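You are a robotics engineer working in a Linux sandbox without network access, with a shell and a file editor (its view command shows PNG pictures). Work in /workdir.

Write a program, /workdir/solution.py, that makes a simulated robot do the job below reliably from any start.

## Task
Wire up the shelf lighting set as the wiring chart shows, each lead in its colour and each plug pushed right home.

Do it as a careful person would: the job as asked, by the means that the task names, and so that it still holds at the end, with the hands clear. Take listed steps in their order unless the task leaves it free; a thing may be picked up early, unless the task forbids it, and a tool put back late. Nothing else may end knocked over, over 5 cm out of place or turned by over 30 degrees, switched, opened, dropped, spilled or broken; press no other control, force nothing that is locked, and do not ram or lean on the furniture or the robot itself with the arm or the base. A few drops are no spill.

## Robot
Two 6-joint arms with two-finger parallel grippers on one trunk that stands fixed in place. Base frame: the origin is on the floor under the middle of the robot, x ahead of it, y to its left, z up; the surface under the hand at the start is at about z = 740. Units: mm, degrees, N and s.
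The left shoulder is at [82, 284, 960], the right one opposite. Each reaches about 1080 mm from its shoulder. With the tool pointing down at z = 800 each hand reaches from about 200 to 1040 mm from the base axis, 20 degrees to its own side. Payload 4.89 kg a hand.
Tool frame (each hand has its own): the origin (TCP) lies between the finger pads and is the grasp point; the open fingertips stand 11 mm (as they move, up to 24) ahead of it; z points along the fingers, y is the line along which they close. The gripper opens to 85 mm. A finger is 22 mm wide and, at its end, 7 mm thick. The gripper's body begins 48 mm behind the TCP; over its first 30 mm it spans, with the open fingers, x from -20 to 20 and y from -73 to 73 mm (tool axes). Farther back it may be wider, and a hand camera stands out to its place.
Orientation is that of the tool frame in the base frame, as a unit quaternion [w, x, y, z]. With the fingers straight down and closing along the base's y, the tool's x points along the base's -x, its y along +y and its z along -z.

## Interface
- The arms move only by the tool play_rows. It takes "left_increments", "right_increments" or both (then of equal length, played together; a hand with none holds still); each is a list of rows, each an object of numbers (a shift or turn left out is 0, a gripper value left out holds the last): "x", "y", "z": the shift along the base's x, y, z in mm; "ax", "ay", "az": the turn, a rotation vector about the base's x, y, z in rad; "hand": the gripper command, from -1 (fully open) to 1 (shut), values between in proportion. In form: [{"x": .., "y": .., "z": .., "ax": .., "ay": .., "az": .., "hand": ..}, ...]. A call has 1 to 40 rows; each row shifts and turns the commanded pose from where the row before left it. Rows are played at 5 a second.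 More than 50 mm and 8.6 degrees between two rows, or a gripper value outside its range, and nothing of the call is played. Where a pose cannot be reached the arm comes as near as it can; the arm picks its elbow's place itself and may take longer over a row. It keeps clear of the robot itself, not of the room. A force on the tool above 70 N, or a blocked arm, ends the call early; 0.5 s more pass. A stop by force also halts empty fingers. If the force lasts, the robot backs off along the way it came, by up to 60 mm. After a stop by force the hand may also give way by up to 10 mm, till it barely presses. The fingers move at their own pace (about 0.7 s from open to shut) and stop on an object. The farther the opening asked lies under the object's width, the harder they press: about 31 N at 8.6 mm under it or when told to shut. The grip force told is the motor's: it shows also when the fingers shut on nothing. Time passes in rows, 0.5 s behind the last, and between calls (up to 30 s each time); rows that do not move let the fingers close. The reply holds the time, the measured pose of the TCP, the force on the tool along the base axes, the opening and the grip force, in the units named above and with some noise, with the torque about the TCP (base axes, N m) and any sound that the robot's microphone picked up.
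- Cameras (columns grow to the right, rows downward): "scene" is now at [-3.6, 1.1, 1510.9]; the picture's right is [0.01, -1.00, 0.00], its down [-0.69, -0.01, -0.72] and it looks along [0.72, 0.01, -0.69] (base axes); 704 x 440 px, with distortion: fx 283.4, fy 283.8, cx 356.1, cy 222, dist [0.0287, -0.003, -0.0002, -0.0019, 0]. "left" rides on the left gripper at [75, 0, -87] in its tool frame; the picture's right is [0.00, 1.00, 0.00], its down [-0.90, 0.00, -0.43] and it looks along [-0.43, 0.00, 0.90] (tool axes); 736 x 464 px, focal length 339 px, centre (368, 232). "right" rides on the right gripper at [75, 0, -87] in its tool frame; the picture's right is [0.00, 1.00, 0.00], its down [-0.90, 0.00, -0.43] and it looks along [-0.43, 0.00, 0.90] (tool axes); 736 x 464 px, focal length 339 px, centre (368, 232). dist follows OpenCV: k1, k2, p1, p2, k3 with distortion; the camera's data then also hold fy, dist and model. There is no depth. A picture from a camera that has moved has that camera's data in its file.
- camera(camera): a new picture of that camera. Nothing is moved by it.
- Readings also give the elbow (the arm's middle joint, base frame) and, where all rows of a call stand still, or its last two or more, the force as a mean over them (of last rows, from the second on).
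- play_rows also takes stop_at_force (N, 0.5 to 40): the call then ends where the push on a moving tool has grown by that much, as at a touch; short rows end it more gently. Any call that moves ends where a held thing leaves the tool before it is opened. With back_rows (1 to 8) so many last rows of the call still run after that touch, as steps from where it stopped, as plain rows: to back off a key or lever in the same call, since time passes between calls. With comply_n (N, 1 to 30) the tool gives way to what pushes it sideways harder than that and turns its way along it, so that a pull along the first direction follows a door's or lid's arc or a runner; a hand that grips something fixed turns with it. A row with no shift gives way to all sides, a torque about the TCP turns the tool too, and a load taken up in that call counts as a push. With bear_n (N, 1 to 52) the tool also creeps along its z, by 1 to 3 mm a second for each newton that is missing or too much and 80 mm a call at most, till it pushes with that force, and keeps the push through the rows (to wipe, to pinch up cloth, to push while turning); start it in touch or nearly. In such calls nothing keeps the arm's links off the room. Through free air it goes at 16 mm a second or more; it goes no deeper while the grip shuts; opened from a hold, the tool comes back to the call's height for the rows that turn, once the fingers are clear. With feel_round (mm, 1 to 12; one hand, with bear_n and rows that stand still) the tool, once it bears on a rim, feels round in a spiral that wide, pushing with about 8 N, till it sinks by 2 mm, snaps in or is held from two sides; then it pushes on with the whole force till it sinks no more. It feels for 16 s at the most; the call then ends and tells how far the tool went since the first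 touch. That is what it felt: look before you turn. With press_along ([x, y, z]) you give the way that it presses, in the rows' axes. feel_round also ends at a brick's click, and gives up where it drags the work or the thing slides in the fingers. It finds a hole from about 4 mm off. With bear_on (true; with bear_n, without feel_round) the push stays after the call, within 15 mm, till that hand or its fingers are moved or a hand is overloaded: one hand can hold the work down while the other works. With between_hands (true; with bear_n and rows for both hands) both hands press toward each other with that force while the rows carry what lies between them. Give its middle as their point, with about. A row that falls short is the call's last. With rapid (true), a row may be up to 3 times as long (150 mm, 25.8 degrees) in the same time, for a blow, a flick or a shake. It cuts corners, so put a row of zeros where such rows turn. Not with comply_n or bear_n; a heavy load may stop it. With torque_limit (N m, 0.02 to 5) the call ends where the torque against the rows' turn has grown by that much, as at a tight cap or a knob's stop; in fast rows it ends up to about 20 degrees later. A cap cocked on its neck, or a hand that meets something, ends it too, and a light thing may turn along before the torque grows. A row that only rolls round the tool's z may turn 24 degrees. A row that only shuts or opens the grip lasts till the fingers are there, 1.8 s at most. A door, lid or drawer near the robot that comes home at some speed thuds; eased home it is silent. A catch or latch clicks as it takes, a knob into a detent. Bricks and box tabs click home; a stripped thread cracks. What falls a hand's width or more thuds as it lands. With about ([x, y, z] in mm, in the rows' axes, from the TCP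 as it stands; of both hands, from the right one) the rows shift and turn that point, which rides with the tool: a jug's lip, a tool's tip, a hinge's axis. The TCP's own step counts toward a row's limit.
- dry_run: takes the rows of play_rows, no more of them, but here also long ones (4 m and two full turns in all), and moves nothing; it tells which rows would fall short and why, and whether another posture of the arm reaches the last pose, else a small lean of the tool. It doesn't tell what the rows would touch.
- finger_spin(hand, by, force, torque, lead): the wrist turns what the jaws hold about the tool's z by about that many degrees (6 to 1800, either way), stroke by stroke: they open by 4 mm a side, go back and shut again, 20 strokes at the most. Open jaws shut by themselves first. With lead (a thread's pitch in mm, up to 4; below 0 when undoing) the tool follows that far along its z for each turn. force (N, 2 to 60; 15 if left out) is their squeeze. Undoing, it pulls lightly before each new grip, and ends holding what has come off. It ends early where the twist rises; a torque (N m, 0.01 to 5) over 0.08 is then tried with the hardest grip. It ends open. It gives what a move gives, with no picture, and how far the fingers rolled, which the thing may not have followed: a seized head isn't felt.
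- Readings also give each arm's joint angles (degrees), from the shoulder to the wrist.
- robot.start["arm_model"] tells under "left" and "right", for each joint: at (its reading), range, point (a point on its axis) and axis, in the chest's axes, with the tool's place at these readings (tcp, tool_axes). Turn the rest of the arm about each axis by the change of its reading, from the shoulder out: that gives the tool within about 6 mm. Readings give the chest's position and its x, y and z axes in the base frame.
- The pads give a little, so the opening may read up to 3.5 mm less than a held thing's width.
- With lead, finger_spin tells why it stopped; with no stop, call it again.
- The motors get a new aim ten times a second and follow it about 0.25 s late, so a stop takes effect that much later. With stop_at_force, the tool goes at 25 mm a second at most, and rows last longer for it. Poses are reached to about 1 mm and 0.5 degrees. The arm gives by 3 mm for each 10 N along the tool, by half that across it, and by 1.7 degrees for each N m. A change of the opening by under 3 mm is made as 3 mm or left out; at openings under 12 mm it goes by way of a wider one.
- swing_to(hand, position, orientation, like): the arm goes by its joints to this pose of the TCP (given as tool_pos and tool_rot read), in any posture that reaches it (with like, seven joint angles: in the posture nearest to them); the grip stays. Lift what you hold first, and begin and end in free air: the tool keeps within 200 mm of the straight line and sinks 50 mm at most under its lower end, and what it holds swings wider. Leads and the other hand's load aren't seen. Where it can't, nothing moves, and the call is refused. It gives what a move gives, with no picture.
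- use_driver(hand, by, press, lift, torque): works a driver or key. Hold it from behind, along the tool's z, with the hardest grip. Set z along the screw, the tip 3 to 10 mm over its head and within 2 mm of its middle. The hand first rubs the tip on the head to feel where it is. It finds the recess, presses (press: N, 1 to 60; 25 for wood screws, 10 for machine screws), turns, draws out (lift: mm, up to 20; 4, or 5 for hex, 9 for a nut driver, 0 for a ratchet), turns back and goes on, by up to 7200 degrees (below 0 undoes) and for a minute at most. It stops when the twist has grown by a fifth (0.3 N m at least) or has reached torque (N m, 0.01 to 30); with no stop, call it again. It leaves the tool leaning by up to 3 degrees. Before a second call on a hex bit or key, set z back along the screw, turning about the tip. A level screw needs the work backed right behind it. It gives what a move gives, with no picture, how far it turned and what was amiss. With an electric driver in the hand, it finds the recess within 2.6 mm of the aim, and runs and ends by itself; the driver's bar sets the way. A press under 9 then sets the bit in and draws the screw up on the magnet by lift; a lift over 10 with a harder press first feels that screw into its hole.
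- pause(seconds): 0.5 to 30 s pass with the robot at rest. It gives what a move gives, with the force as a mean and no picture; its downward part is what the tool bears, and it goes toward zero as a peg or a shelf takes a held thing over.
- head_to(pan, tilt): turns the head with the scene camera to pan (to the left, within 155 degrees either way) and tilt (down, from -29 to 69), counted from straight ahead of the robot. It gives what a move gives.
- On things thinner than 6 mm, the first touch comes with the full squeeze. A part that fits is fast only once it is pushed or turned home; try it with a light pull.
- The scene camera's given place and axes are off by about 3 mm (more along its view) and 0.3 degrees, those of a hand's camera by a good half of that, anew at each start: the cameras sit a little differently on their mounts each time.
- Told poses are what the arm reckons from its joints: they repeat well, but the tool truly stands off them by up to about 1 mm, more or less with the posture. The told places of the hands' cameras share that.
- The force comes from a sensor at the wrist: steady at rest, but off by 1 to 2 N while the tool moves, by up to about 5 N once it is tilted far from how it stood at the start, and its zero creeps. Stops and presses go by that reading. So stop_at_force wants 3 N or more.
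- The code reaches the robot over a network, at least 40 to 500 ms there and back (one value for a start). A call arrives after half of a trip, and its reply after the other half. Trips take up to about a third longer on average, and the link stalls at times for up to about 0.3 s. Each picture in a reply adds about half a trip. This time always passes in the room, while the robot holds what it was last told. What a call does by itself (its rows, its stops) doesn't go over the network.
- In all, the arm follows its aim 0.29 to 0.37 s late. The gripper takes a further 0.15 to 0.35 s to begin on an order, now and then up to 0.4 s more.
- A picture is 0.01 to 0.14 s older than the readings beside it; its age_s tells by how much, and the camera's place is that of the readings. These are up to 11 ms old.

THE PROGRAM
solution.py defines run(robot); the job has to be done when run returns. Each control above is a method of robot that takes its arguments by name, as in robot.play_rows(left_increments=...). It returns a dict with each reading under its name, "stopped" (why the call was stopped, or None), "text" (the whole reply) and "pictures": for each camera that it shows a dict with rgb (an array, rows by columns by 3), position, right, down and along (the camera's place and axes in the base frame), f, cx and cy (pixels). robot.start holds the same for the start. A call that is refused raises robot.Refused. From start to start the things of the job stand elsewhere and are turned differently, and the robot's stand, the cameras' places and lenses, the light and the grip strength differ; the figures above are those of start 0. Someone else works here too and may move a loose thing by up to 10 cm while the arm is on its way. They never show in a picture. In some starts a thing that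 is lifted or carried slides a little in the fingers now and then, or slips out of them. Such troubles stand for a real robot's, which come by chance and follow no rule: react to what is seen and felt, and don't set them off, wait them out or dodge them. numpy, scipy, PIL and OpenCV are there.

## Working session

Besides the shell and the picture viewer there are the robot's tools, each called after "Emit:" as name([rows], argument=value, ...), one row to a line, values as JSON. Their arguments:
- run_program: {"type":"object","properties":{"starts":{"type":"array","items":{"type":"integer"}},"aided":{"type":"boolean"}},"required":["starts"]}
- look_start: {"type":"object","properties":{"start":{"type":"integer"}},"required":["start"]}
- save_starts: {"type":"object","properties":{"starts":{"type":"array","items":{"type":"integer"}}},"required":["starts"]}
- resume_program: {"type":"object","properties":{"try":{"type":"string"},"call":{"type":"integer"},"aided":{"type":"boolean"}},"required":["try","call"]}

Start 0 reads:
clock: 0.0
left_tool_pos: [684.1, 382.8, 1073.6]
left_tool_rot: [0.0, 0.001, 1.0, 0.0]
left_force: [0.0, 0.0, 0.0]
left_ft_torque: [0.0, 0.0, 0.0]
left_grip_width: 85.0
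left_gripper_force: 0.0
left_joint angles: [-9.0, 16.7, 0.0, 80.9, 97.6, 90.0, -9.0]
left_elbow: [181.0, 432.0, 1367.1]
right_tool_pos: [598.4, -283.1, 1094.4]
right_tool_rot: [0.0, -0.001, 1.0, 0.0]
right_force: [0.0, 0.0, 0.0]
right_ft_torque: [0.0, 0.0, 0.0]
right_grip_width: 85.0
right_gripper_force: 0.1
right_joint angles: [0.3, 6.7, 0.0, 89.9, 96.7, 90.0, 0.3]
right_elbow: [110.1, -412.9, 1381.9]
chest position: [-0.1, -0.1, 960.0]
chest axes: [[1.0, 0.0, 0.0], [0.0, 1.0, 0.0], [0.0, 0.0, 1.0]]
head pan, tilt: [0.8, 43.7]
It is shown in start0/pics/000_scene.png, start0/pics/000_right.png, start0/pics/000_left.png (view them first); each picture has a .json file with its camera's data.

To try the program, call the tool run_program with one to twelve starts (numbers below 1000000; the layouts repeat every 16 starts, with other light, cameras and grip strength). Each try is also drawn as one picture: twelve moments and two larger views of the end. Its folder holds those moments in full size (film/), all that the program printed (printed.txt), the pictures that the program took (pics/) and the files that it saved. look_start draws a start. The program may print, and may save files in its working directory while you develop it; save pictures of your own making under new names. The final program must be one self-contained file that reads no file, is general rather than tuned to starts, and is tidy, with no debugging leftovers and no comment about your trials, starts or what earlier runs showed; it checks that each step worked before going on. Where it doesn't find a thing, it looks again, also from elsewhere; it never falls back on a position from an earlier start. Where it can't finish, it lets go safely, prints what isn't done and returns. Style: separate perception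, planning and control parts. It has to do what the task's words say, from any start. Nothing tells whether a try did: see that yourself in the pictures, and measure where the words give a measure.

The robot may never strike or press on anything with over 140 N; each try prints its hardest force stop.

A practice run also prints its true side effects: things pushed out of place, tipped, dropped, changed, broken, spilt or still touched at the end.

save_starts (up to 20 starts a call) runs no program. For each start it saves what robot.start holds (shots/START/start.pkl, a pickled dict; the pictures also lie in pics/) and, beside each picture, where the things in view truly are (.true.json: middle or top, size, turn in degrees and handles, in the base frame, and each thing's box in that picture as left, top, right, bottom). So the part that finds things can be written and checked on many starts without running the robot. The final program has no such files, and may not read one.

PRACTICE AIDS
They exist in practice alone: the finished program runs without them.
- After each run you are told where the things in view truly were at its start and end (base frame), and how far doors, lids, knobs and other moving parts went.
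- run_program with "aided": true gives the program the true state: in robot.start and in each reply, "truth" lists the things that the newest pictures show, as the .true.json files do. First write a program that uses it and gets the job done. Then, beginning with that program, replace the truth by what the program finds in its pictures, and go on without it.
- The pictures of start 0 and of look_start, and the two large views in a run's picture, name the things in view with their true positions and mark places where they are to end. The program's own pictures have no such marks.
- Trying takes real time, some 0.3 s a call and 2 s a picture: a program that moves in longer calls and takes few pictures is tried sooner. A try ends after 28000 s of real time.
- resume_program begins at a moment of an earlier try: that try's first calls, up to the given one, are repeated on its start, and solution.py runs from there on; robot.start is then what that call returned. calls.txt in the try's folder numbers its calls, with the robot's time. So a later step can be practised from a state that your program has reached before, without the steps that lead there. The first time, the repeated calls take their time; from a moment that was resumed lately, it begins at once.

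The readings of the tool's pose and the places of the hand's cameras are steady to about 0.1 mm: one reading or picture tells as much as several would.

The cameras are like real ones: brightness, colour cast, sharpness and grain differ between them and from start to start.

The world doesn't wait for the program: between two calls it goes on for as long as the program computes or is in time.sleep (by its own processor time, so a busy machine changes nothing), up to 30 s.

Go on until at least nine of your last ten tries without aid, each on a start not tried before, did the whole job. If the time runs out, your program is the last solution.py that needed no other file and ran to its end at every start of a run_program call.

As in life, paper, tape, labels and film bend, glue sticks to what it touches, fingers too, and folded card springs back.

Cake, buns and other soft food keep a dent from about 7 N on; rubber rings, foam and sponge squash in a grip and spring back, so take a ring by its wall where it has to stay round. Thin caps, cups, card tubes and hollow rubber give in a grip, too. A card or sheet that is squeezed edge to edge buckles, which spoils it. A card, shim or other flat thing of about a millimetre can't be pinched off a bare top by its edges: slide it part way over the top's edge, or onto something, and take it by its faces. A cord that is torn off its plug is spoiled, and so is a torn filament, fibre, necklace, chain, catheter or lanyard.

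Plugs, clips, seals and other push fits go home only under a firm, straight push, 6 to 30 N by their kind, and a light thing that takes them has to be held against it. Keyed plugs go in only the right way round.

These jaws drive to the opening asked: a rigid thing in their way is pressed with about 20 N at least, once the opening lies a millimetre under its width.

```bash
cd /workdir; ls -laR . | head -50; nproc; free -g; python3 -c "import cv2, scipy, numpy; print(cv2.__version__, scipy.__version__, numpy.__version__)"; for f in start0/pics/*.json; do echo $f; cat $f; echo; done
```

```text
.:
total 16
drwxr-xr-x  4 agent agent 4096 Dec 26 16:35 .
drwxr-xr-x 22 root  root  4096 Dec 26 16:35 ..
drwxr-xr-x  2 agent agent 4096 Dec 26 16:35 pics
drwxr-xr-x  3 agent agent 4096 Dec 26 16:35 start0

./pics:
total 8
drwxr-xr-x 2 agent agent 4096 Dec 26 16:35 .
drwxr-xr-x 4 agent agent 4096 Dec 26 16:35 ..

./start0:
total 12
drwxr-xr-x 3 agent agent 4096 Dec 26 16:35 .
drwxr-xr-x 4 agent agent 4096 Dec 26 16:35 ..
drwxr-xr-x 2 agent agent 4096 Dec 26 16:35 pics

./start0/pics:
total 1436
drwxr-xr-x 2 agent agent   4096 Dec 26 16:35 .
drwxr-xr-x 3 agent agent   4096 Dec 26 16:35 ..
-rw-r--r-- 1 agent agent    195 Jan  1  1970 000_left.json
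-rw-r--r-- 1 agent agent 498946 Jan  1  1970 000_left.png
-rw-r--r-- 1 agent agent    192 Jan  1  1970 000_right.json
-rw-r--r-- 1 agent agent 481067 Jan  1  1970 000_right.png
-rw-r--r-- 1 agent agent    272 Jan  1  1970 000_scene.json
-rw-r--r-- 1 agent agent 464576 Jan  1  1970 000_scene.png
2
               total        used        free      shared  buff/cache   available
Mem:               3           0           3           0           0           3
Swap:              0           0           0
4.12.0 1.16.1 2.3.5
start0/pics/000_left.json
{"position": [608.4, 382.4, 1160.8], "right": [0.0004, 1.0, -0.0001], "down": [0.9028, -0.0003, 0.4299], "along": [0.4299, -0.0002, -0.9028], "f": 338.9, "cx": 368.0, "cy": 232.0, "age_s": 0.054}
start0/pics/000_right.json
{"position": [523.2, -283.6, 1181.8], "right": [-0.0015, 1.0, -0.0], "down": [0.9029, 0.0013, 0.4298], "along": [0.4298, 0.0006, -0.9029], "f": 338.9, "cx": 368.0, "cy": 232.0, "age_s": 0.041}
start0/pics/000_scene.json
{"position": [-3.6, 1.1, 1510.9], "right": [0.0136, -0.9999, 0.0], "down": [-0.6903, -0.0094, -0.7235], "along": [0.7234, 0.0098, -0.6904], "f": 283.4, "cx": 356.1, "cy": 222.0, "fy": 283.8, "dist": [0.0287, -0.003, -0.0002, -0.0019, 0], "model": "radial", "age_s": 0.039}
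```

View /workdir/start0/pics/000_scene.png

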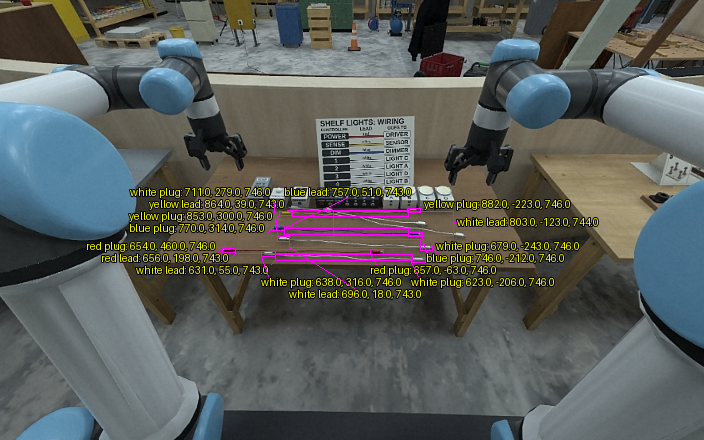

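View /workdir/start0/pics/000_right.png

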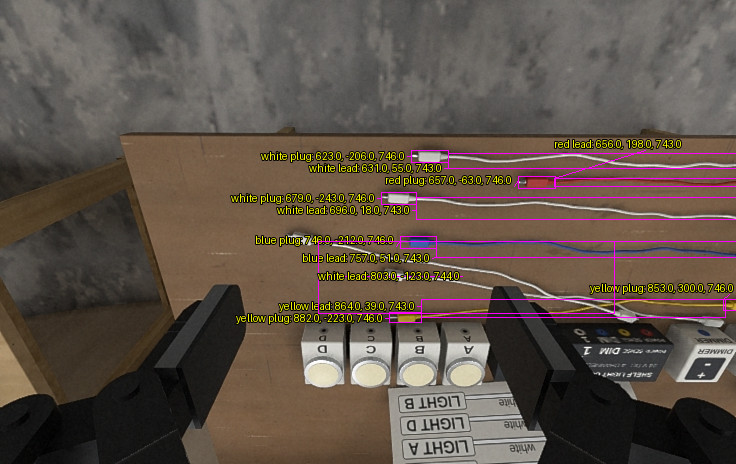

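View /workdir/start0/pics/000_left.png

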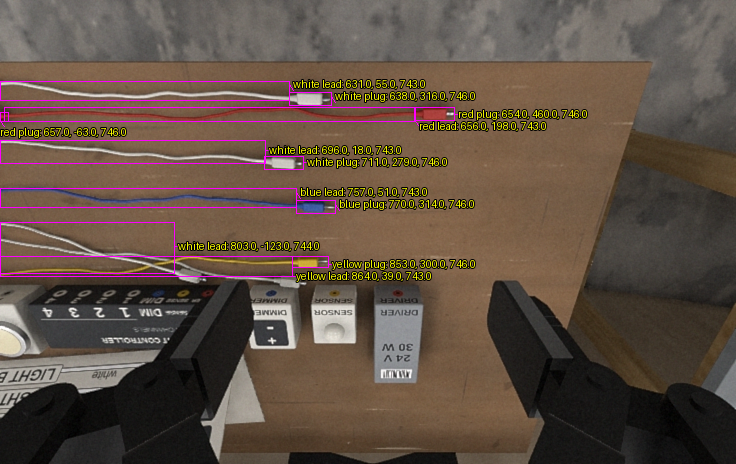

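Emit:
save_starts(starts=[0,1,2,3,4,5,6,7,8,9,10,11,12,13,14,15])

```text
shots/0: start.pkl, pics/000_scene.true.json, pics/000_right.true.json, pics/000_left.true.json
shots/1: start.pkl, pics/000_scene.true.json, pics/000_right.true.json, pics/000_left.true.json
shots/2: start.pkl, pics/000_scene.true.json, pics/000_right.true.json, pics/000_left.true.json
shots/3: start.pkl, pics/000_scene.true.json, pics/000_right.true.json, pics/000_left.true.json
shots/4: start.pkl, pics/000_scene.true.json, pics/000_right.true.json, pics/000_left.true.json
shots/5: start.pkl, pics/000_scene.true.json, pics/000_right.true.json, pics/000_left.true.json
shots/6: start.pkl, pics/000_scene.true.json, pics/000_right.true.json, pics/000_left.true.json
shots/7: start.pkl, pics/000_scene.true.json, pics/000_right.true.json, pics/000_left.true.json
shots/8: start.pkl, pics/000_scene.true.json, pics/000_right.true.json, pics/000_left.true.json
shots/9: start.pkl, pics/000_scene.true.json, pics/000_right.true.json, pics/000_left.true.json
shots/10: start.pkl, pics/000_scene.true.json, pics/000_right.true.json, pics/000_left.true.json
shots/11: start.pkl, pics/000_scene.true.json, pics/000_right.true.json, pics/000_left.true.json
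shots/12: start.pkl, pics/000_scene.true.json, pics/000_right.true.json, pics/000_left.true.json
shots/13: start.pkl, pics/000_scene.true.json, pics/000_right.true.json, pics/000_left.true.json
shots/14: start.pkl, pics/000_scene.true.json, pics/000_right.true.json, pics/000_left.true.json
shots/15: start.pkl, pics/000_scene.true.json, pics/000_right.true.json, pics/000_left.true.json
```

Emit:
look_start(start=1)

```text
clock: 0.0
left_tool_pos: [525.0, 195.8, 1082.3]
left_tool_rot: [0.0, 0.0, 1.0, 0.0]
left_force: [0.0, 0.0, 0.0]
left_ft_torque: [0.0, 0.0, 0.0]
left_grip_width: 85.2
left_gripper_force: 0.0
left_joint angles: [10.7, 1.5, 0.0, 97.3, 98.9, 90.0, 10.7]
left_elbow: [69.9, 410.9, 1385.2]
right_tool_pos: [564.7, -261.7, 1087.2]
right_tool_rot: [0.0, 0.001, 1.0, 0.0]
right_force: [0.0, 0.0, 0.0]
right_ft_torque: [0.0, 0.0, 0.0]
right_grip_width: 85.2
right_gripper_force: 0.2
right_joint angles: [2.7, 3.2, 0.0, 94.9, 98.0, 90.0, 2.8]
right_elbow: [83.0, -412.0, 1384.0]
chest position: [-0.2, 0.1, 960.2]
chest axes: [[1.0, 0.0, 0.0], [0.0, 1.0, 0.0], [0.0, 0.0, 1.0]]
head pan, tilt: [-1.9, 43.3]
pictures: runs/002_start1/pics/000_scene.png, runs/002_start1/pics/000_right.png, runs/002_start1/pics/000_left.png
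```

```bash
cd /workdir; ls shots/0 shots/0/pics; cat shots/0/pics/000_scene.true.json; echo; python3 -c "
import pickle
s=pickle.load(open('shots/0/start.pkl','rb'))
for k,v in s.items():
    if k=='pictures':
        for c,p in v.items(): print(c,{a:(b if a!='rgb' else b.shape) for a,b in p.items()})
    else: print(k,':',v)
"
```

```text
shots/0:
pics
start.pkl

shots/0/pics:
000_left.json
000_left.png
000_left.true.json
000_right.json
000_right.png
000_right.true.json
000_scene.json
000_scene.png
000_scene.true.json
{"time_s": 0.0, "things": [{"name": "red lead", "centre": [656.0, 198.0, 743.0], "corners": [[655.0, 438.0, 746.0], [656.0, -42.0, 746.0], [656.0, -42.0, 746.0], [655.0, 438.0, 746.0]], "top_z": 747.0, "box": [235, 249, 370, 253]}, {"name": "red plug", "centre": [654.0, 460.0, 746.0], "size": [13.0, 13.0, 46.0], "yaw": 0.0, "tilt": 90, "foot_top_z": [740.0, 753.0], "box": [222, 248, 235, 252]}, {"name": "red plug", "centre": [657.0, -63.0, 746.0], "size": [13.0, 13.0, 46.0], "yaw": -180.0, "tilt": 90, "foot_top_z": [740.0, 753.0], "box": [370, 249, 383, 254]}, {"name": "yellow lead", "centre": [864.0, 39.0, 743.0], "corners": [[854.0, 277.0, 746.0], [880.0, -200.0, 746.0], [880.0, -200.0, 746.0], [854.0, 277.0, 746.0]], "top_z": 747.0, "box": [291, 210, 408, 216]}, {"name": "yellow plug", "centre": [853.0, 300.0, 746.0], "size": [13.0, 13.0, 51.0], "yaw": 2.0, "tilt": 90, "foot_top_z": [740.0, 753.0], "box": [279, 211, 292, 215]}, {"name": "yellow plug", "centre": [882.0, -223.0, 746.0], "size": [13.0, 13.0, 51.0], "yaw": -176.0, "tilt": 90, "foot_top_z": [740.0, 753.0], "box": [407, 208, 420, 212]}, {"name": "blue lead", "centre": [757.0, 51.0, 743.0], "corners": [[747.0, -189.0, 746.0], [747.0, -189.0, 746.0], [769.0, 291.0, 746.0], [769.0, 291.0, 746.0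]], "top_z": 747.0, "box": [284, 228, 408, 234]}, {"name": "blue plug", "centre": [770.0, 314.0, 746.0], "size": [13.0, 13.0, 51.0], "yaw": -3.0, "tilt": 90, "foot_top_z": [740.0, 753.0], "box": [271, 225, 284, 230]}, {"name": "blue plug", "centre": [746.0, -212.0, 746.0], "size": [13.0, 13.0, 51.0], "yaw": 177.0, "tilt": 90, "foot_top_z": [740.0, 753.0], "box": [408, 232, 422, 236]}, {"name": "white lead", "centre": [631.0, 55.0, 743.0], "corners": [[638.0, 295.0, 746.0], [624.0, -185.0, 746.0], [624.0, -185.0, 746.0], [638.0, 295.0, 746.0]], "top_z": 747.0, "box": [275, 254, 412, 260]}, {"name": "white plug", "centre": [638.0, 316.0, 746.0], "size": [13.0, 13.0, 46.0], "yaw": -2.0, "tilt": 90, "foot_top_z": [740.0, 753.0], "box": [261, 251, 275, 256]}, {"name": "white plug", "centre": [623.0, -206.0, 746.0], "size": [13.0, 13.0, 46.0], "yaw": 178.0, "tilt": 90, "foot_top_z": [740.0, 753.0], "box": [411, 257, 425, 262]}, {"name": "white lead", "centre": [696.0, 18.0, 743.0], "corners": [[681.0, -221.0, 746.0], [681.0, -221.0, 746.0], [710.0, 258.0, 746.0], [710.0, 258.0, 746.0]], "top_z": 747.0, "box": [289, 239, 420, 247]}, {"name": "white plug", "centre": [711.0, 279.0, 746.0], "size": [13.0, 13.0, 46.0], "yaw": -4.0, "tilt": 90, "foot_top_z": [740.0, 753.0], "box": [277, 236, 289, 241]}, {"name": "white plug", "centre": [679.0, -243.0, 746.0], "size": [13.0, 13.0, 46.0], "yaw": 176.0, "tilt": 90, "foot_top_z": [740.0, 753.0], "box": [420, 245, 432, 250]}, {"name": "white lead", "centre": [803.0, -123.0, 744.0], "corners": [[746.0, -356.0, 746.0], [746.0, -356.0, 746.0], [869.0, 107.0, 748.0], [869.0, 107.0, 748.0]], "top_z": 748.0, "box": [333, 211, 453, 235]}]}
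stopped : None
text : clock: 0.0
left_tool_pos: [684.1, 382.8, 1073.6]
left_tool_rot: [0.0, 0.001, 1.0, 0.0]
left_force: [0.0, 0.0, 0.0]
left_ft_torque: [0.0, 0.0, 0.0]
left_grip_width: 85.0
left_gripper_force: 0.0
left_joint angles: [-9.0, 16.7, 0.0, 80.9, 97.6, 90.0, -9.0]
left_elbow: [181.0, 432.0, 1367.1]
right_tool_pos: [598.4, -283.1, 1094.4]
right_tool_rot: [0.0, -0.001, 1.0, 0.0]
right_force: [0.0, 0.0, 0.0]
right_ft_torque: [0.0, 0.0, 0.0]
right_grip_width: 85.0
right_gripper_force: 0.1
right_joint angles: [0.3, 6.7, 0.0, 89.9, 96.7, 90.0, 0.3]
right_elbow: [110.1, -412.9, 1381.9]
chest position: [-0.1, -0.1, 960.0]
chest axes: [[1.0, 0.0, 0.0], [0.0, 1.0, 0.0], [0.0, 0.0, 1.0]]
head pan, tilt: [0.8, 43.7]
clock : 0.0
left_tool_pos : [684.1, 382.8, 1073.6]
left_tool_rot : [0.0, 0.001, 1.0, 0.0]
left_force : [0.0, 0.0, 0.0]
left_ft_torque : [0.0, 0.0, 0.0]
left_grip_width : 85.0
left_gripper_force : 0.0
left_joint angles : [-9.0, 16.7, 0.0, 80.9, 97.6, 90.0, -9.0]
left_elbow : [181.0, 432.0, 1367.1]
right_tool_pos : [598.4, -283.1, 1094.4]
right_tool_rot : [0.0, -0.001, 1.0, 0.0]
right_force : [0.0, 0.0, 0.0]
right_ft_torque : [0.0, 0.0, 0.0]
right_grip_width : 85.0
right_gripper_force : 0.1
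right_joint angles : [0.3, 6.7, 0.0, 89.9, 96.7, 90.0, 0.3]
right_elbow : [110.1, -412.9, 1381.9]
chest position : [-0.1, -0.1, 960.0]
chest axes : [[1.0, 0.0, 0.0], [0.0, 1.0, 0.0], [0.0, 0.0, 1.0]]
head pan, tilt : [0.8, 43.7]
scene {'position': array([-3.6000e+00,  1.1000e+00,  1.5109e+03]), 'right': array([ 0.0136, -0.9999,  0.    ]), 'down': array([-0.6903, -0.0094, -0.7235]), 'along': array([ 0.7234,  0.0098, -0.6904]), 'f': 283.4, 'cx': 356.1, 'cy': 222.0, 'fy': 283.8, 'dist': array([ 0.0287, -0.003 , -0.0002, -0.0019,  0.    ]), 'model': 'radial', 'age_s': 0.039, 'rgb': (440, 704, 3)}
right {'position': array([ 523.2, -283.6, 1181.8]), 'right': array([-0.0015,  1.    , -0.    ]), 'down': array([0.9029, 0.0013, 0.4298]), 'along': array([ 4.298e-01,  6.000e-04, -9.029e-01]), 'f': 338.9, 'cx': 368.0, 'cy': 232.0, 'age_s': 0.041, 'rgb': (464, 736, 3)}
left {'position': array([ 608.4,  382.4, 1160.8]), 'right': array([ 4.e-04,  1.e+00, -1.e-04]), 'down': array([ 9.028e-01, -3.000e-04,  4.299e-01]), 'along': array([ 4.299e-01, -2.000e-04, -9.028e-01]), 'f': 338.9, 'cx': 368.0, 'cy': 232.0, 'age_s': 0.054, 'rgb': (464, 736, 3)}
arm_model : {'left': {'at': [-8.97, 16.66, 0.0, 80.9, 97.6, 90.01, -9.02], 'range': [[-170.0, 170.0], [-95.0, 112.0], [0.0, 0.0], [2.0, 164.0], [-66.0, 273.0], [-170.0, 170.0], [-175.0, 175.0]], 'point': [[60.0, 420.0, 0.0], [81.5, 283.7, 0.0], [81.5, 283.7, 0.0], [181.5, 432.1, 407.2], [565.3, 492.7, 355.5], [585.1, 367.2, 355.5], [683.9, 382.8, 255.6]], 'axis': [[0.0, 0.0, -1.0], [-0.1559, 0.9878, 0.0], [0.0, 0.0, 0.0], [-0.1559, 0.9878, 0.0], [0.1559, -0.9878, 0.0], [0.9878, 0.1559, 0.0006], [-0.0006, -0.0003, 1.0]], 'slides': [False, False, False, False, False, False, False], 'tcp': [684.0, 382.9, 113.6], 'tool_axes': [[-1.0, 0.0009, -0.0006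], [0.0009, 1.0, 0.0003], [0.0006, 0.0003, -1.0]]}, 'right': {'at': [0.32, 6.74, 0.0, 89.95, 96.7, 89.99, 0.26], 'range': [[-170.0, 170.0], [-95.0, 112.0], [0.0, 0.0], [2.0, 164.0], [-66.0, 273.0], [-170.0, 170.0], [-175.0, 175.0]], 'point': [[60.0, -420.0, 0.0], [59.2, -282.0, 0.0], [59.2, -282.0, 0.0], [109.9, -412.7, 422.1], [499.2, -410.6, 376.4], [498.5, -283.6, 376.4], [598.5, -283.0, 276.4]], 'axis': [[0.0, 0.0, 1.0], [-0.0055, 1.0, 0.0], [0.0, 0.0, 0.0], [-0.0055, 1.0, 0.0], [0.0055, -1.0, 0.0], [-1.0, -0.0055, -0.0001], [0.0001, 0.0002, -1.0]], 'slides': [False, False, False, False, False, False, False], 'tcp': [598.5, -283.0, 134.4], 'tool_axes': [[-1.0, -0.001, -0.0001], [-0.001, 1.0, 0.0002], [0.0001, 0.0002, -1.0]]}}
```

```bash
cd /workdir; mkdir -p v; python3 -c "
from PIL import Image
W=Image.new('RGB',(4*480,4*300))
for i in range(16):
    im=Image.open(f'shots/{i}/pics/000_scene.png').crop((200,90,520,290)).resize((480,300),Image.LANCZOS)
    W.paste(im,((i%4)*480,(i//4)*300))
W.save('v/all.png')
im=Image.open('shots/0/pics/000_scene.png').crop((220,100,500,280)).resize((1400,900),Image.LANCZOS).save('v/a.png')
"
```

```text
(no output)
```

View /workdir/v/all.png

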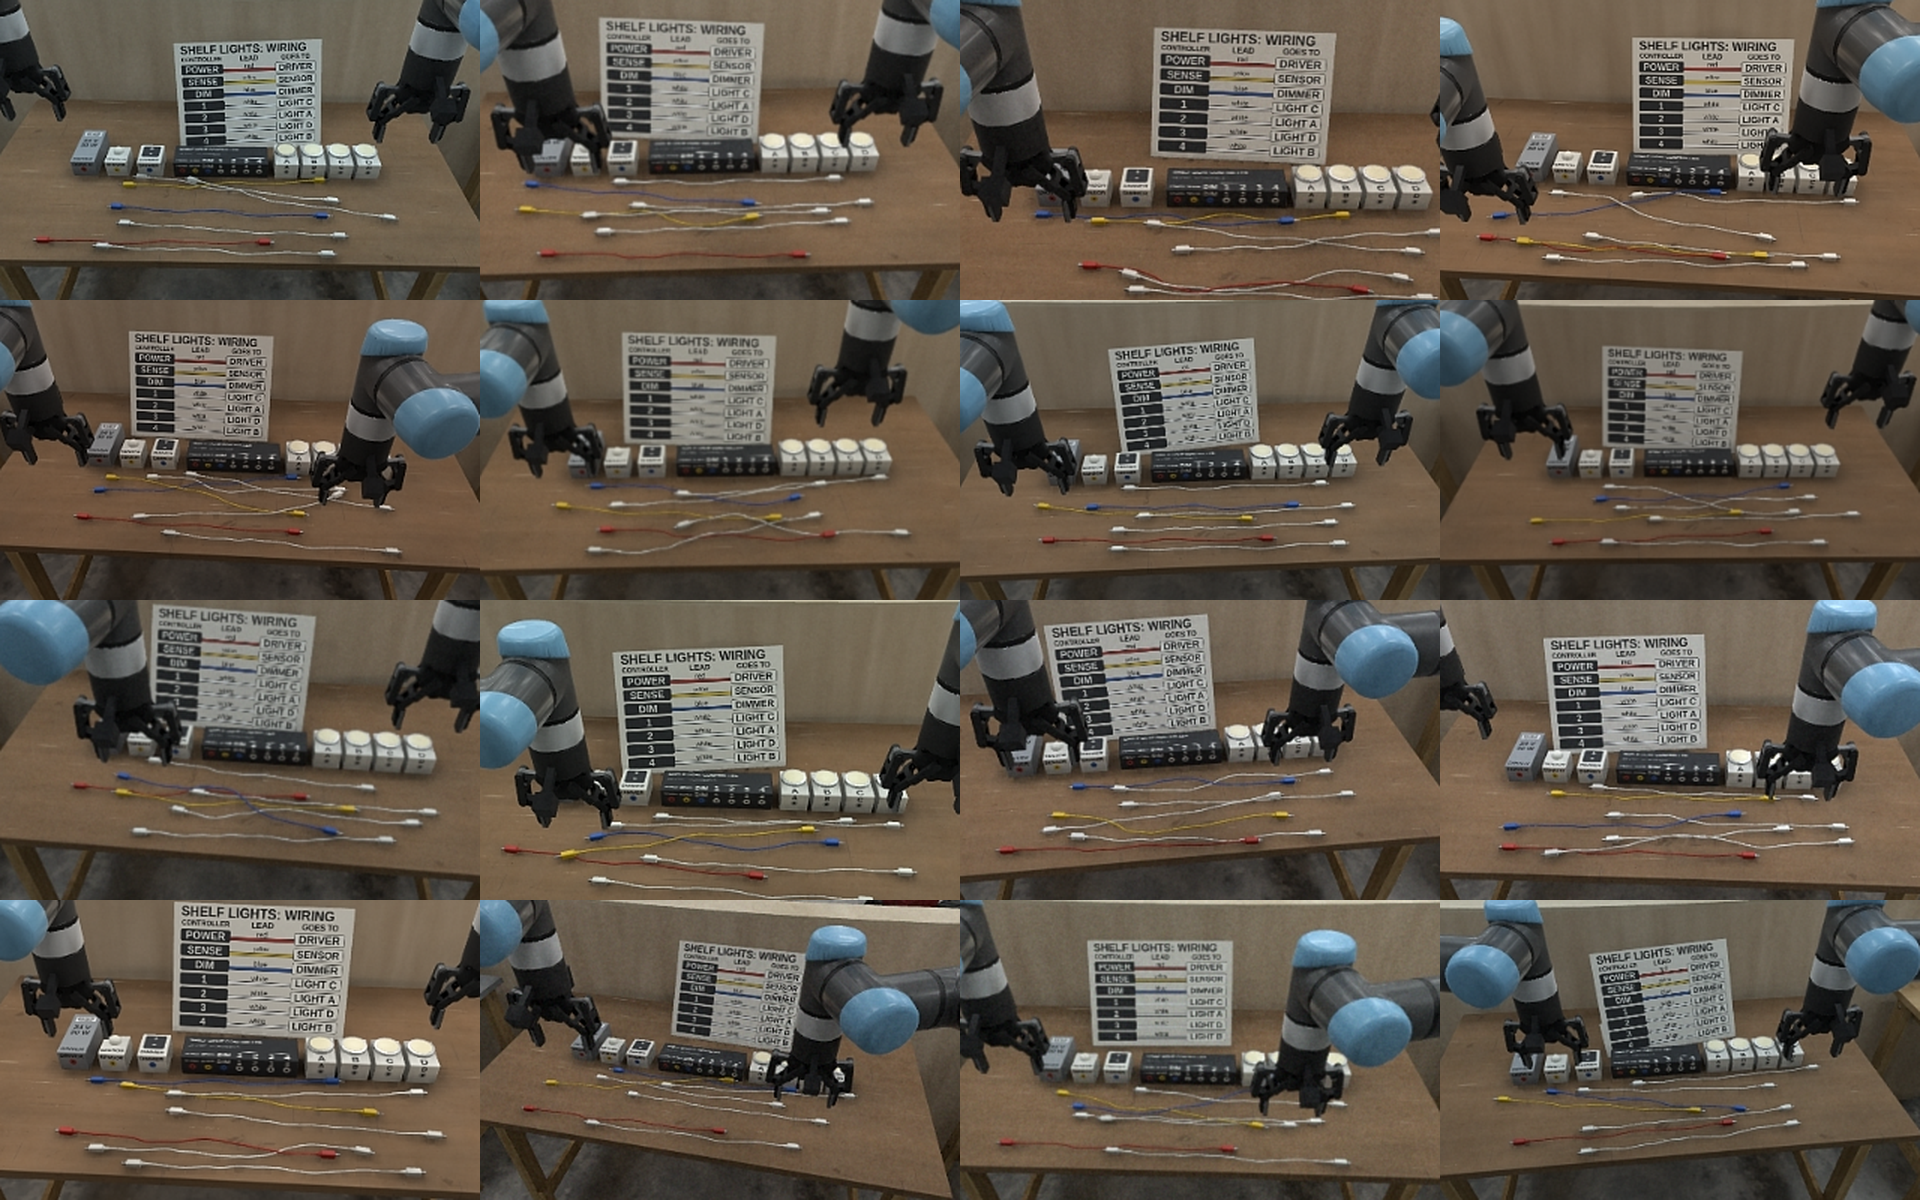

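View /workdir/v/a.png

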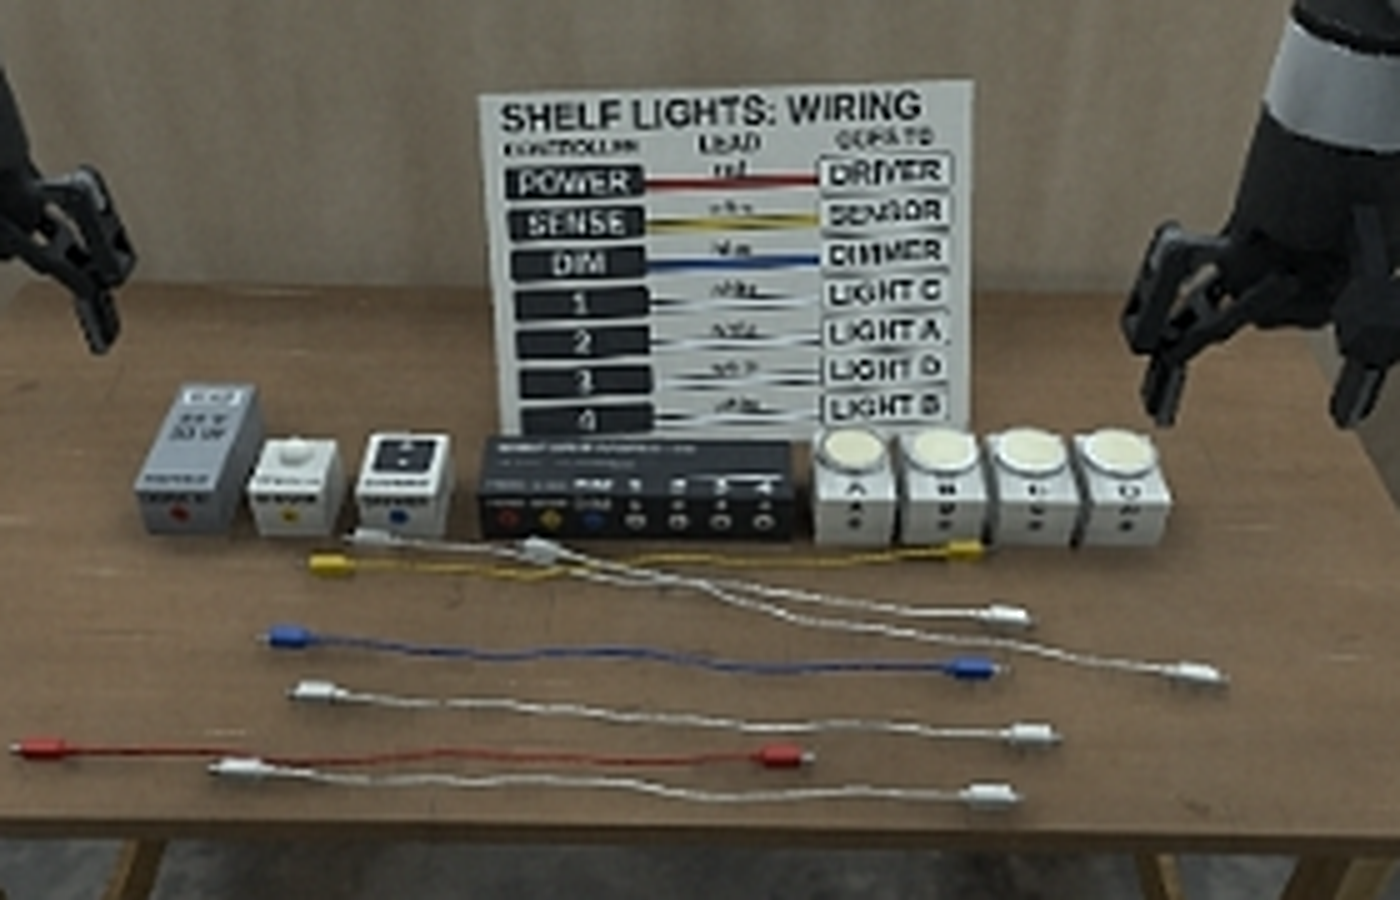

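```bash
cd /workdir; python3 -c "
import json
for i in range(16):
    seen={}
    for c in ('scene','left','right'):
        for t in json.load(open(f'shots/{i}/pics/000_{c}.true.json'))['things']:
            seen[(t['name'],tuple(t['centre']))]=t
    print(i,len(seen),sorted(set(k[0] for k in seen if 'plug' not in k[0] and 'lead' not in k[0])), ' '.join('%s(%d,%d,%d;%d)'%(k[0][0],*k[1],t['yaw']) for k,t in seen.items() if 'plug' in k[0]))
"; python3 -c "
from PIL import Image
W=Image.new('RGB',(2*736,2*464))
for j,(i,c) in enumerate([(2,'left'),(2,'right'),(12,'left'),(9,'right')]):
    W.paste(Image.open(f'shots/{i}/pics/000_{c}.png').rotate(180),((j%2)*736,(j//2)*464))
W.save('v/a.png')"
```

```text
0 16 [] r(654,460,746;0) r(657,-63,746;-180) y(853,300,746;2) y(882,-223,746;-176) b(770,314,746;-3) b(746,-212,746;177) w(638,316,746;-2) w(623,-206,746;178) w(711,279,746;-4) w(679,-243,746;176)
1 16 [] r(645,322,746;-2) r(626,-200,746;178) y(776,402,746;-7) y(738,-114,746;-169) b(863,410,746;-9) b(784,-111,746;171) w(752,252,748;3) w(751,-270,746;-180) w(703,215,746;2) w(718,-307,746;-178)
2 16 [] r(717,217,746;-3) r(664,-290,746;168) y(843,223,746;2) y(869,-299,746;-176) b(862,344,746;0) b(849,-179,748;-174) w(657,121,746;-1) w(647,-401,746;179) w(696,138,747;-19) w(694,-371,746;166)
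3 16 [] r(693,466,746;-3) r(670,-53,746;178) y(685,382,749;-4) y(678,-143,748;179) b(762,464,746;12) b(880,-46,746;179) w(643,304,746;2) w(656,-218,746;-178) w(711,232,746;-6) w(685,-289,746;-178)
4 16 [] r(696,412,746;-3) r(677,-111,746;177) y(845,384,746;1) y(738,-128,746;175) b(794,402,746;9) b(878,-117,746;-176) w(654,188,746;-3) w(630,-334,746;177) w(703,273,746;12) w(813,-230,748;-148)
5 16 [] r(705,237,746;-1) r(678,-281,748;-172) y(787,358,746;-8) y(733,-166,749;174) b(858,288,746;179) b(807,-225,746;19) w(643,251,746;-3) w(740,-257,746;-169) w(716,58,747;22) w(680,-448,746;176)
6 16 [] r(691,319,746;-2) r(672,-203,746;178) y(809,358,746;-12) y(739,-165,746;173) b(799,234,746;3) b(784,-292,746;178) w(655,153,746;-1) w(647,-369,746;179) w(715,156,746;0) w(716,-366,746;-180)
7 16 [] r(646,282,746;3) r(678,-240,746;-177) y(717,352,746;3) y(744,-174,746;-177) b(799,197,746;4) b(850,-325,746;-172) w(644,158,746;0) w(639,-364,746;180) w(722,44,746;2) w(736,-478,746;-178)
8 16 [] r(767,451,746;-1) r(782,-68,746;-179) y(754,348,746;-3) y(751,-178,746;180) b(810,360,746;-12) b(681,-134,746;168) w(640,275,746;3) w(667,-247,746;-177) w(712,205,746;-11) w(722,-310,746;-176)
9 16 [] r(733,478,746;-5) r(684,-41,746;175) y(720,355,750;18) y(825,-159,746;-176) b(779,310,746;18) b(788,-208,746;-179) w(655,272,746;-3) w(631,-250,746;177) w(718,179,748;-3) w(709,-343,746;179)
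10 16 [] r(653,317,746;-4) r(624,-205,746;177) y(744,221,746;-8) y(691,-290,746;172) b(838,184,746;-4) b(804,-337,746;179) w(676,172,746;-9) w(629,-348,746;174) w(701,234,746;6) w(755,-286,749;-173)
11 16 [] r(667,387,746;0) r(664,-135,746;180) y(845,325,746;1) y(849,-202,746;180) b(729,405,746;9) b(791,-115,746;-174) w(653,291,747;12) w(746,-220,746;-174) w(699,166,746;7) w(712,-352,746;-173)
12 16 [] r(699,386,746;-4) r(669,-133,746;180) y(842,295,746;-5) y(788,-229,746;174) b(856,366,746;3) b(883,-160,746;-177) w(624,235,746;1) w(635,-288,746;-179) w(658,315,746;3) w(681,-200,746;170)
13 16 [] r(658,670,746;3) r(684,148,746;-177) y(768,666,746;9) y(887,157,747;-177) b(863,500,746;2) b(882,-26,746;-177) w(643,480,746;3) w(669,-42,746;-177) w(821,531,746;1) w(811,9,746;179)
14 16 [] r(666,468,746;0) r(663,-55,746;180) y(843,385,746;-8) y(740,-130,746;168) b(794,331,746;-4) b(877,-178,746;-177) w(648,215,746;-2) w(631,-308,746;178) w(761,314,746;-1) w(744,-208,746;178)
15 16 [] r(676,305,746;1) r(686,-218,746;-179) y(835,375,746;-11) y(738,-143,746;169) b(853,249,746;-13) b(733,-263,746;164) w(628,139,746;4) w(665,-382,746;-176) w(700,139,746;3) w(723,-383,746;-174)
```

View /workdir/v/a.png

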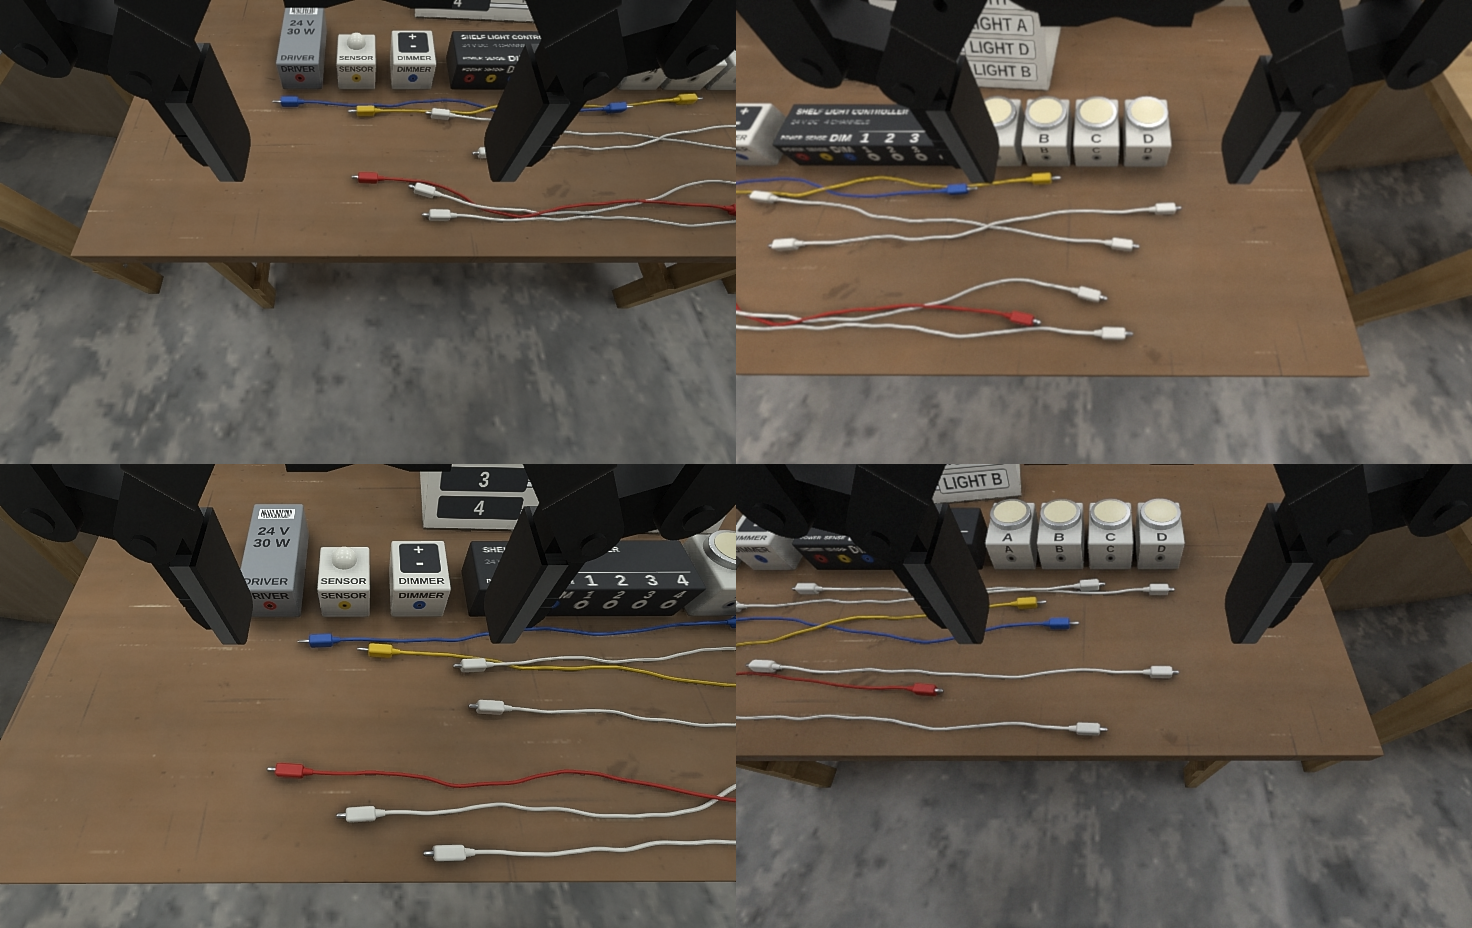

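```bash
mkdir -p /workdir/dev && cd /workdir/dev && cat > base.py <<'EOF'
import math, time, pickle, sys
import numpy as np, cv2
from scipy.spatial.transform import Rotation as Rot
def quat2R(q): return Rot.from_quat([q[1],q[2],q[3],q[0]]).as_matrix()
def R2quat(R):
    q=Rot.from_matrix(R).as_quat(); return [float(q[3]),float(q[0]),float(q[1]),float(q[2])]
def toolR(yaw,tilt):
    return Rot.from_euler('z',yaw,degrees=True).as_matrix()@Rot.from_euler('y',-tilt,degrees=True).as_matrix()@np.diag([-1.,1,-1])
def ray(c,u,v):
    uv=np.stack([np.asarray(u,float),np.asarray(v,float)],-1)
    if 'dist' in c:
        K=np.array([[c['f'],0,c['cx']],[0,c.get('fy',c['f']),c['cy']],[0,0,1.]])
        n=cv2.undistortPoints(uv.reshape(-1,1,2),K,np.array(c['dist'],float)).reshape(uv.shape)
    else: n=(uv-[c['cx'],c['cy']])/c['f']
    return n[...,:1]*np.array(c['right'])+n[...,1:]*np.array(c['down'])+np.array(c['along'])
def hit(c,u,v,z):
    d=ray(c,u,v);p=np.array(c['position']);return p+d*((z-p[2])/d[...,2:3])
def proj(c,P):
    d=np.asarray(P,float)-np.array(c['position']);z=d@np.array(c['along']);x=d@np.array(c['right'])/z;y=d@np.array(c['down'])/z
    if 'dist' in c:
        k1,k2,p1,p2,k3=c['dist'];r=x*x+y*y;g=1+k1*r+k2*r*r+k3*r**3
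        x,y=x*g+2*p1*x*y+p2*(r+2*x*x),y*g+p1*(r+2*y*y)+2*p2*x*y
    return np.stack([c['cx']+c['f']*x,c['cy']+c.get('fy',c['f'])*y],-1)
class H:
    def __init__(s,robot): s.r=robot; s.st=dict(robot.start); s.log=[]
    def up(s,rep):
        s.st.update(rep); return rep
    def pose(s,h): return np.array(s.st[h+'_tool_pos'],float),quat2R(s.st[h+'_tool_rot'])
    def rows(s,h,p,R,step=40,hand=None):
        p0,R0=s.pose(h);d=np.array(p,float)-p0;w=Rot.from_matrix(R@R0.T).as_rotvec()
        n=max(1,math.ceil(np.linalg.norm(d)/step),math.ceil(np.degrees(np.linalg.norm(w))/8))
        row=dict(zip(('x','y','z','ax','ay','az'),map(float,np.r_[d,w]/n)))
        if hand is not None: row['hand']=hand
        return [dict(row) for _ in range(n)]
    def move(s,h,p,R,step=40,hand=None,**kw):
        t=time.time();rows=s.rows(h,p,R,step,hand)
        rep=s.up(s.r.play_rows(**{h+'_increments':rows},**kw))
        p1,R1=s.pose(h)
        print('move',h,np.round(p,1),'err',np.round(p1-p,1),round(float(np.degrees(Rot.from_matrix(R1@R.T).magnitude())),2),'F',rep[h+'_force'],'w',rep[h+'_grip_width'],rep['stopped'],'clk',rep['clock'],'rows',len(rows),'real %.1f'%(time.time()-t),list(rep.get('pictures',{})))
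        return rep
    def pic(s,c,name):
        t=time.time();rep=s.up(s.r.camera(camera=c));p=dict(rep['pictures'][c]);p['state']={k:v for k,v in s.st.items() if k not in('pictures','arm_model')}
        pickle.dump(p,open(name+'.pkl','wb'));print('pic',name,'real %.1f'%(time.time()-t));return p
EOF
python3 -c "
from base import *
s=pickle.load(open('../shots/0/start.pkl','rb'));c=s['pictures']['scene']
for n,(u,v) in dict(drv=(180,514),sen=(289,515),dim=(399,516),P=(508,518),S=(551,519),D=(594,519),c1=(636,520),c4=(764,522),A=(854,523),Dd=(1128,527)).items(): print(n,hit(c,220+u/5-.5,100+v/5-.5,758).round())
for n,(u,v) in dict(drvb=(180,534),Db=(1128,547),fl=(10,820),fr=(1390,835),back=(300,287)).items(): print(n,hit(c,220+u/5-.5,100+v/5-.5,740).round())
"
cat > e1.py <<'EOF'
def run(robot):
    h=H(robot)
    import os
    print(os.getcwd(), os.path.exists('/workdir/dev/base.py'), os.cpu_count())
    rep=h.move('left',[760,330,900],toolR(0,20)); print(rep['text']); print(rep.keys())
    h.pic('left','l0')
    h.move('left',[850,330,810],toolR(0,20)); h.pic('left','l1')
    h.move('left',[850,200,810],toolR(0,20)); h.pic('left','l2')
    h.move('left',[850,60,810],toolR(0,20)); h.pic('left','l3')
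    h.move('left',[800,0,830],toolR(0,20)); h.pic('left','l4')
    h.pic('scene','s0')
    h.move('left',[770,314,800],toolR(90,0)); h.pic('left','l5')
    h.move('left',[770,314,800],toolR(0,0)); h.pic('left','l6')
    h.move('left',[654,460,800],toolR(0,0)); h.pic('left','l7')
    h.move('right',[850,-150,810],toolR(0,20)); h.pic('right','r1')
    h.move('right',[850,-280,810],toolR(0,20)); h.pic('right','r2')
    h.move('right',[850,-60,950],toolR(0,45)); h.pic('right','r3')
    d=robot.dry_run(right_increments=[dict(x=100.,y=200.,z=-100.)]); print(d)
EOF
cat base.py e1.py > ../solution.py
```

```text
drv [897. 428. 758.]
sen [897. 339. 758.]
dim [897. 248. 758.]
P [896. 158. 758.]
S [896. 122. 758.]
D [896.  87. 758.]
c1 [895.  52. 758.]
c4 [894. -54. 758.]
A [ 894. -128.  758.]
Dd [ 892. -352.  758.]
drvb [893. 432. 740.]
Db [ 887. -355.  740.]
fl [594. 465. 740.]
fr [ 594. -468.  740.]
back [1284.  413.  740.]
```

Emit:
run_program(starts=[0])

```text
start 0: the program ran to its end; ended at 30 s after 24 calls; force stops 0; side effects: none; picture: runs/003_start0/film.png
truly, at the start (base frame, mm): red lead middle [656.0, 198.0, 743.0]; red plug middle [654.0, 460.0, 746.0], turned 0.0 degrees; red plug middle [657.0, -63.0, 746.0], turned -180.0 degrees; yellow lead middle [864.0, 39.0, 743.0]; yellow plug middle [853.0, 300.0, 746.0], turned 2.0 degrees; yellow plug middle [882.0, -223.0, 746.0], turned -176.0 degrees; blue lead middle [757.0, 51.0, 743.0]; blue plug middle [770.0, 314.0, 746.0], turned -3.0 degrees; blue plug middle [746.0, -212.0, 746.0], turned 177.0 degrees; white lead middle [631.0, 55.0, 743.0]; white plug middle [638.0, 316.0, 746.0], turned -2.0 degrees; white plug middle [623.0, -206.0, 746.0], turned 178.0 degrees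; white lead middle [696.0, 18.0, 743.0]; white plug middle [711.0, 279.0, 746.0], turned -4.0 degrees; white plug middle [679.0, -243.0, 746.0], turned 176.0 degrees; white lead middle [803.0, -123.0, 744.0]
truly, at the end (base frame, mm): red lead middle [656.0, 198.0, 743.0]; red plug middle [654.0, 460.0, 746.0], turned 0.0 degrees; red plug middle [657.0, -63.0, 746.0], turned -180.0 degrees; yellow lead middle [864.0, 39.0, 743.0]; yellow plug middle [853.0, 300.0, 746.0], turned 2.0 degrees; yellow plug middle [882.0, -223.0, 746.0], turned -176.0 degrees; blue lead middle [757.0, 51.0, 743.0]; blue plug middle [770.0, 314.0, 746.0], turned -3.0 degrees; blue plug middle [746.0, -212.0, 746.0], turned 177.0 degrees; white lead middle [631.0, 55.0, 743.0]; white plug middle [638.0, 316.0, 746.0], turned -2.0 degrees; white plug middle [623.0, -206.0, 746.0], turned 178.0 degrees; white lead middle [696.0, 18.0, 743.0]; white plug middle [711.0, 279.0, 746.0], turned -4.0 degrees; white plug middle [679.0, -243.0, 746.0], turned 176.0 degrees; white lead middle [803.0, -123.0, 744.0]
0.5]
right_ft_torque: [0.05, 0.03, 0.01]
right_grip_width: 85.0
right_gripper_force: 0.1
right_joint angles: [0.3, 6.7, 0.0, 90.0, 96.7, 90.0, 0.3]
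right_elbow: [110.1, -412.9, 1381.9]
left joints allow a turn about the tool's z of: [170.0, -170.0]
chest position: [-0.1, -0.1, 960.0]
chest axes: [[1.0, 0.0, 0.0], [0.0, 1.0, 0.0], [0.0, 0.0, 1.0]]
head pan, tilt: [0.8, 43.7]
dict_keys(['stopped', 'text', 'clock', 'left_tool_pos', 'left_tool_rot', 'left_force', 'left_ft_torque', 'left_grip_width', 'left_gripper_force', 'left_joint angles', 'left_elbow', 'right_tool_pos', 'right_tool_rot', 'right_force', 'right_ft_torque', 'right_grip_width', 'right_gripper_force', 'right_joint angles', 'right_elbow', "left joints allow a turn about the tool's z of", 'chest position', 'chest axes', 'head pan, tilt', 'pictures'])
pic l0 real 0.7
move left [850 330 810] err [ 0.3 -0.7 -0.9] 0.18 F [-0.2, -0.2, -0.2] w 85.0 None clk 4.1 rows 4 real 0.5 []
pic l1 real 0.6
move left [850 200 810] err [-0.7  0.6  1.1] 0.12 F [0.8, -0.1, -0.8] w 85.0 None clk 6.3 rows 4 real 0.4 []
pic l2 real 0.8
move left [850  60 810] err [ 0.4  0.3 -0.4] 0.3 F [0.3, 0.4, 0.2] w 85.0 None clk 8.4 rows 4 real 0.4 []
pic l3 real 0.5
move left [800   0 830] err [-0.5  0.2  0.3] 0.36 F [0.9, -0.4, 0.0] w 85.0 None clk 10.4 rows 3 real 0.4 []
pic l4 real 0.5
pic s0 real 0.7
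move left [770 314 800] err [ 0.1  0.9 -0.1] 0.23 F [0.7, 1.1, 0.1] w 85.0 None clk 14.7 rows 12 real 0.9 []
pic l5 real 0.5
move left [770 314 800] err [ 0.  -0.3  0.1] 0.36 F [0.7, 1.3, 1.0] w 85.0 None clk 18.4 rows 12 real 0.7 []
pic l6 real 0.8
move left [654 460 800] err [-0.2  0.  -0.2] 0.2 F [0.7, 1.2, 0.1] w 85.0 None clk 20.8 rows 5 real 0.5 []
pic l7 real 0.5
move right [ 850 -150  810] err [ 0.1  0.6 -1. ] 0.17 F [0.6, -1.9, -0.3] w 85.0 None clk 24.4 rows 11 real 0.8 []
pic r1 real 0.7
move right [ 850 -280  810] err [ 0.1 -0.3 -0.1] 0.23 F [-0.1, -1.5, -0.7] w 85.0 None clk 26.6 rows 4 real 0.5 []
pic r2 real 0.5
move right [850 -60 950] err [0.6 0.8 0.4] 0.28 F [0.0, -3.3, -1.0] w 85.0 None clk 29.5 rows 7 real 0.6 []
pic r3 real 0.7
{'stopped': None, 'text': 'right hand would fall short: row 1 (row 1: joint 3 at its end (1 is at the shoulder); short by 12.0 mm and 0.0 degrees; no clear posture reaches the last pose from here)', 'right hand would fall short': 'row 1 (row 1: joint 3 at its end (1 is at the shoulder); short by 12.0 mm and 0.0 degrees; no clear posture reaches the last pose from here)', 'pictures': {}}
```

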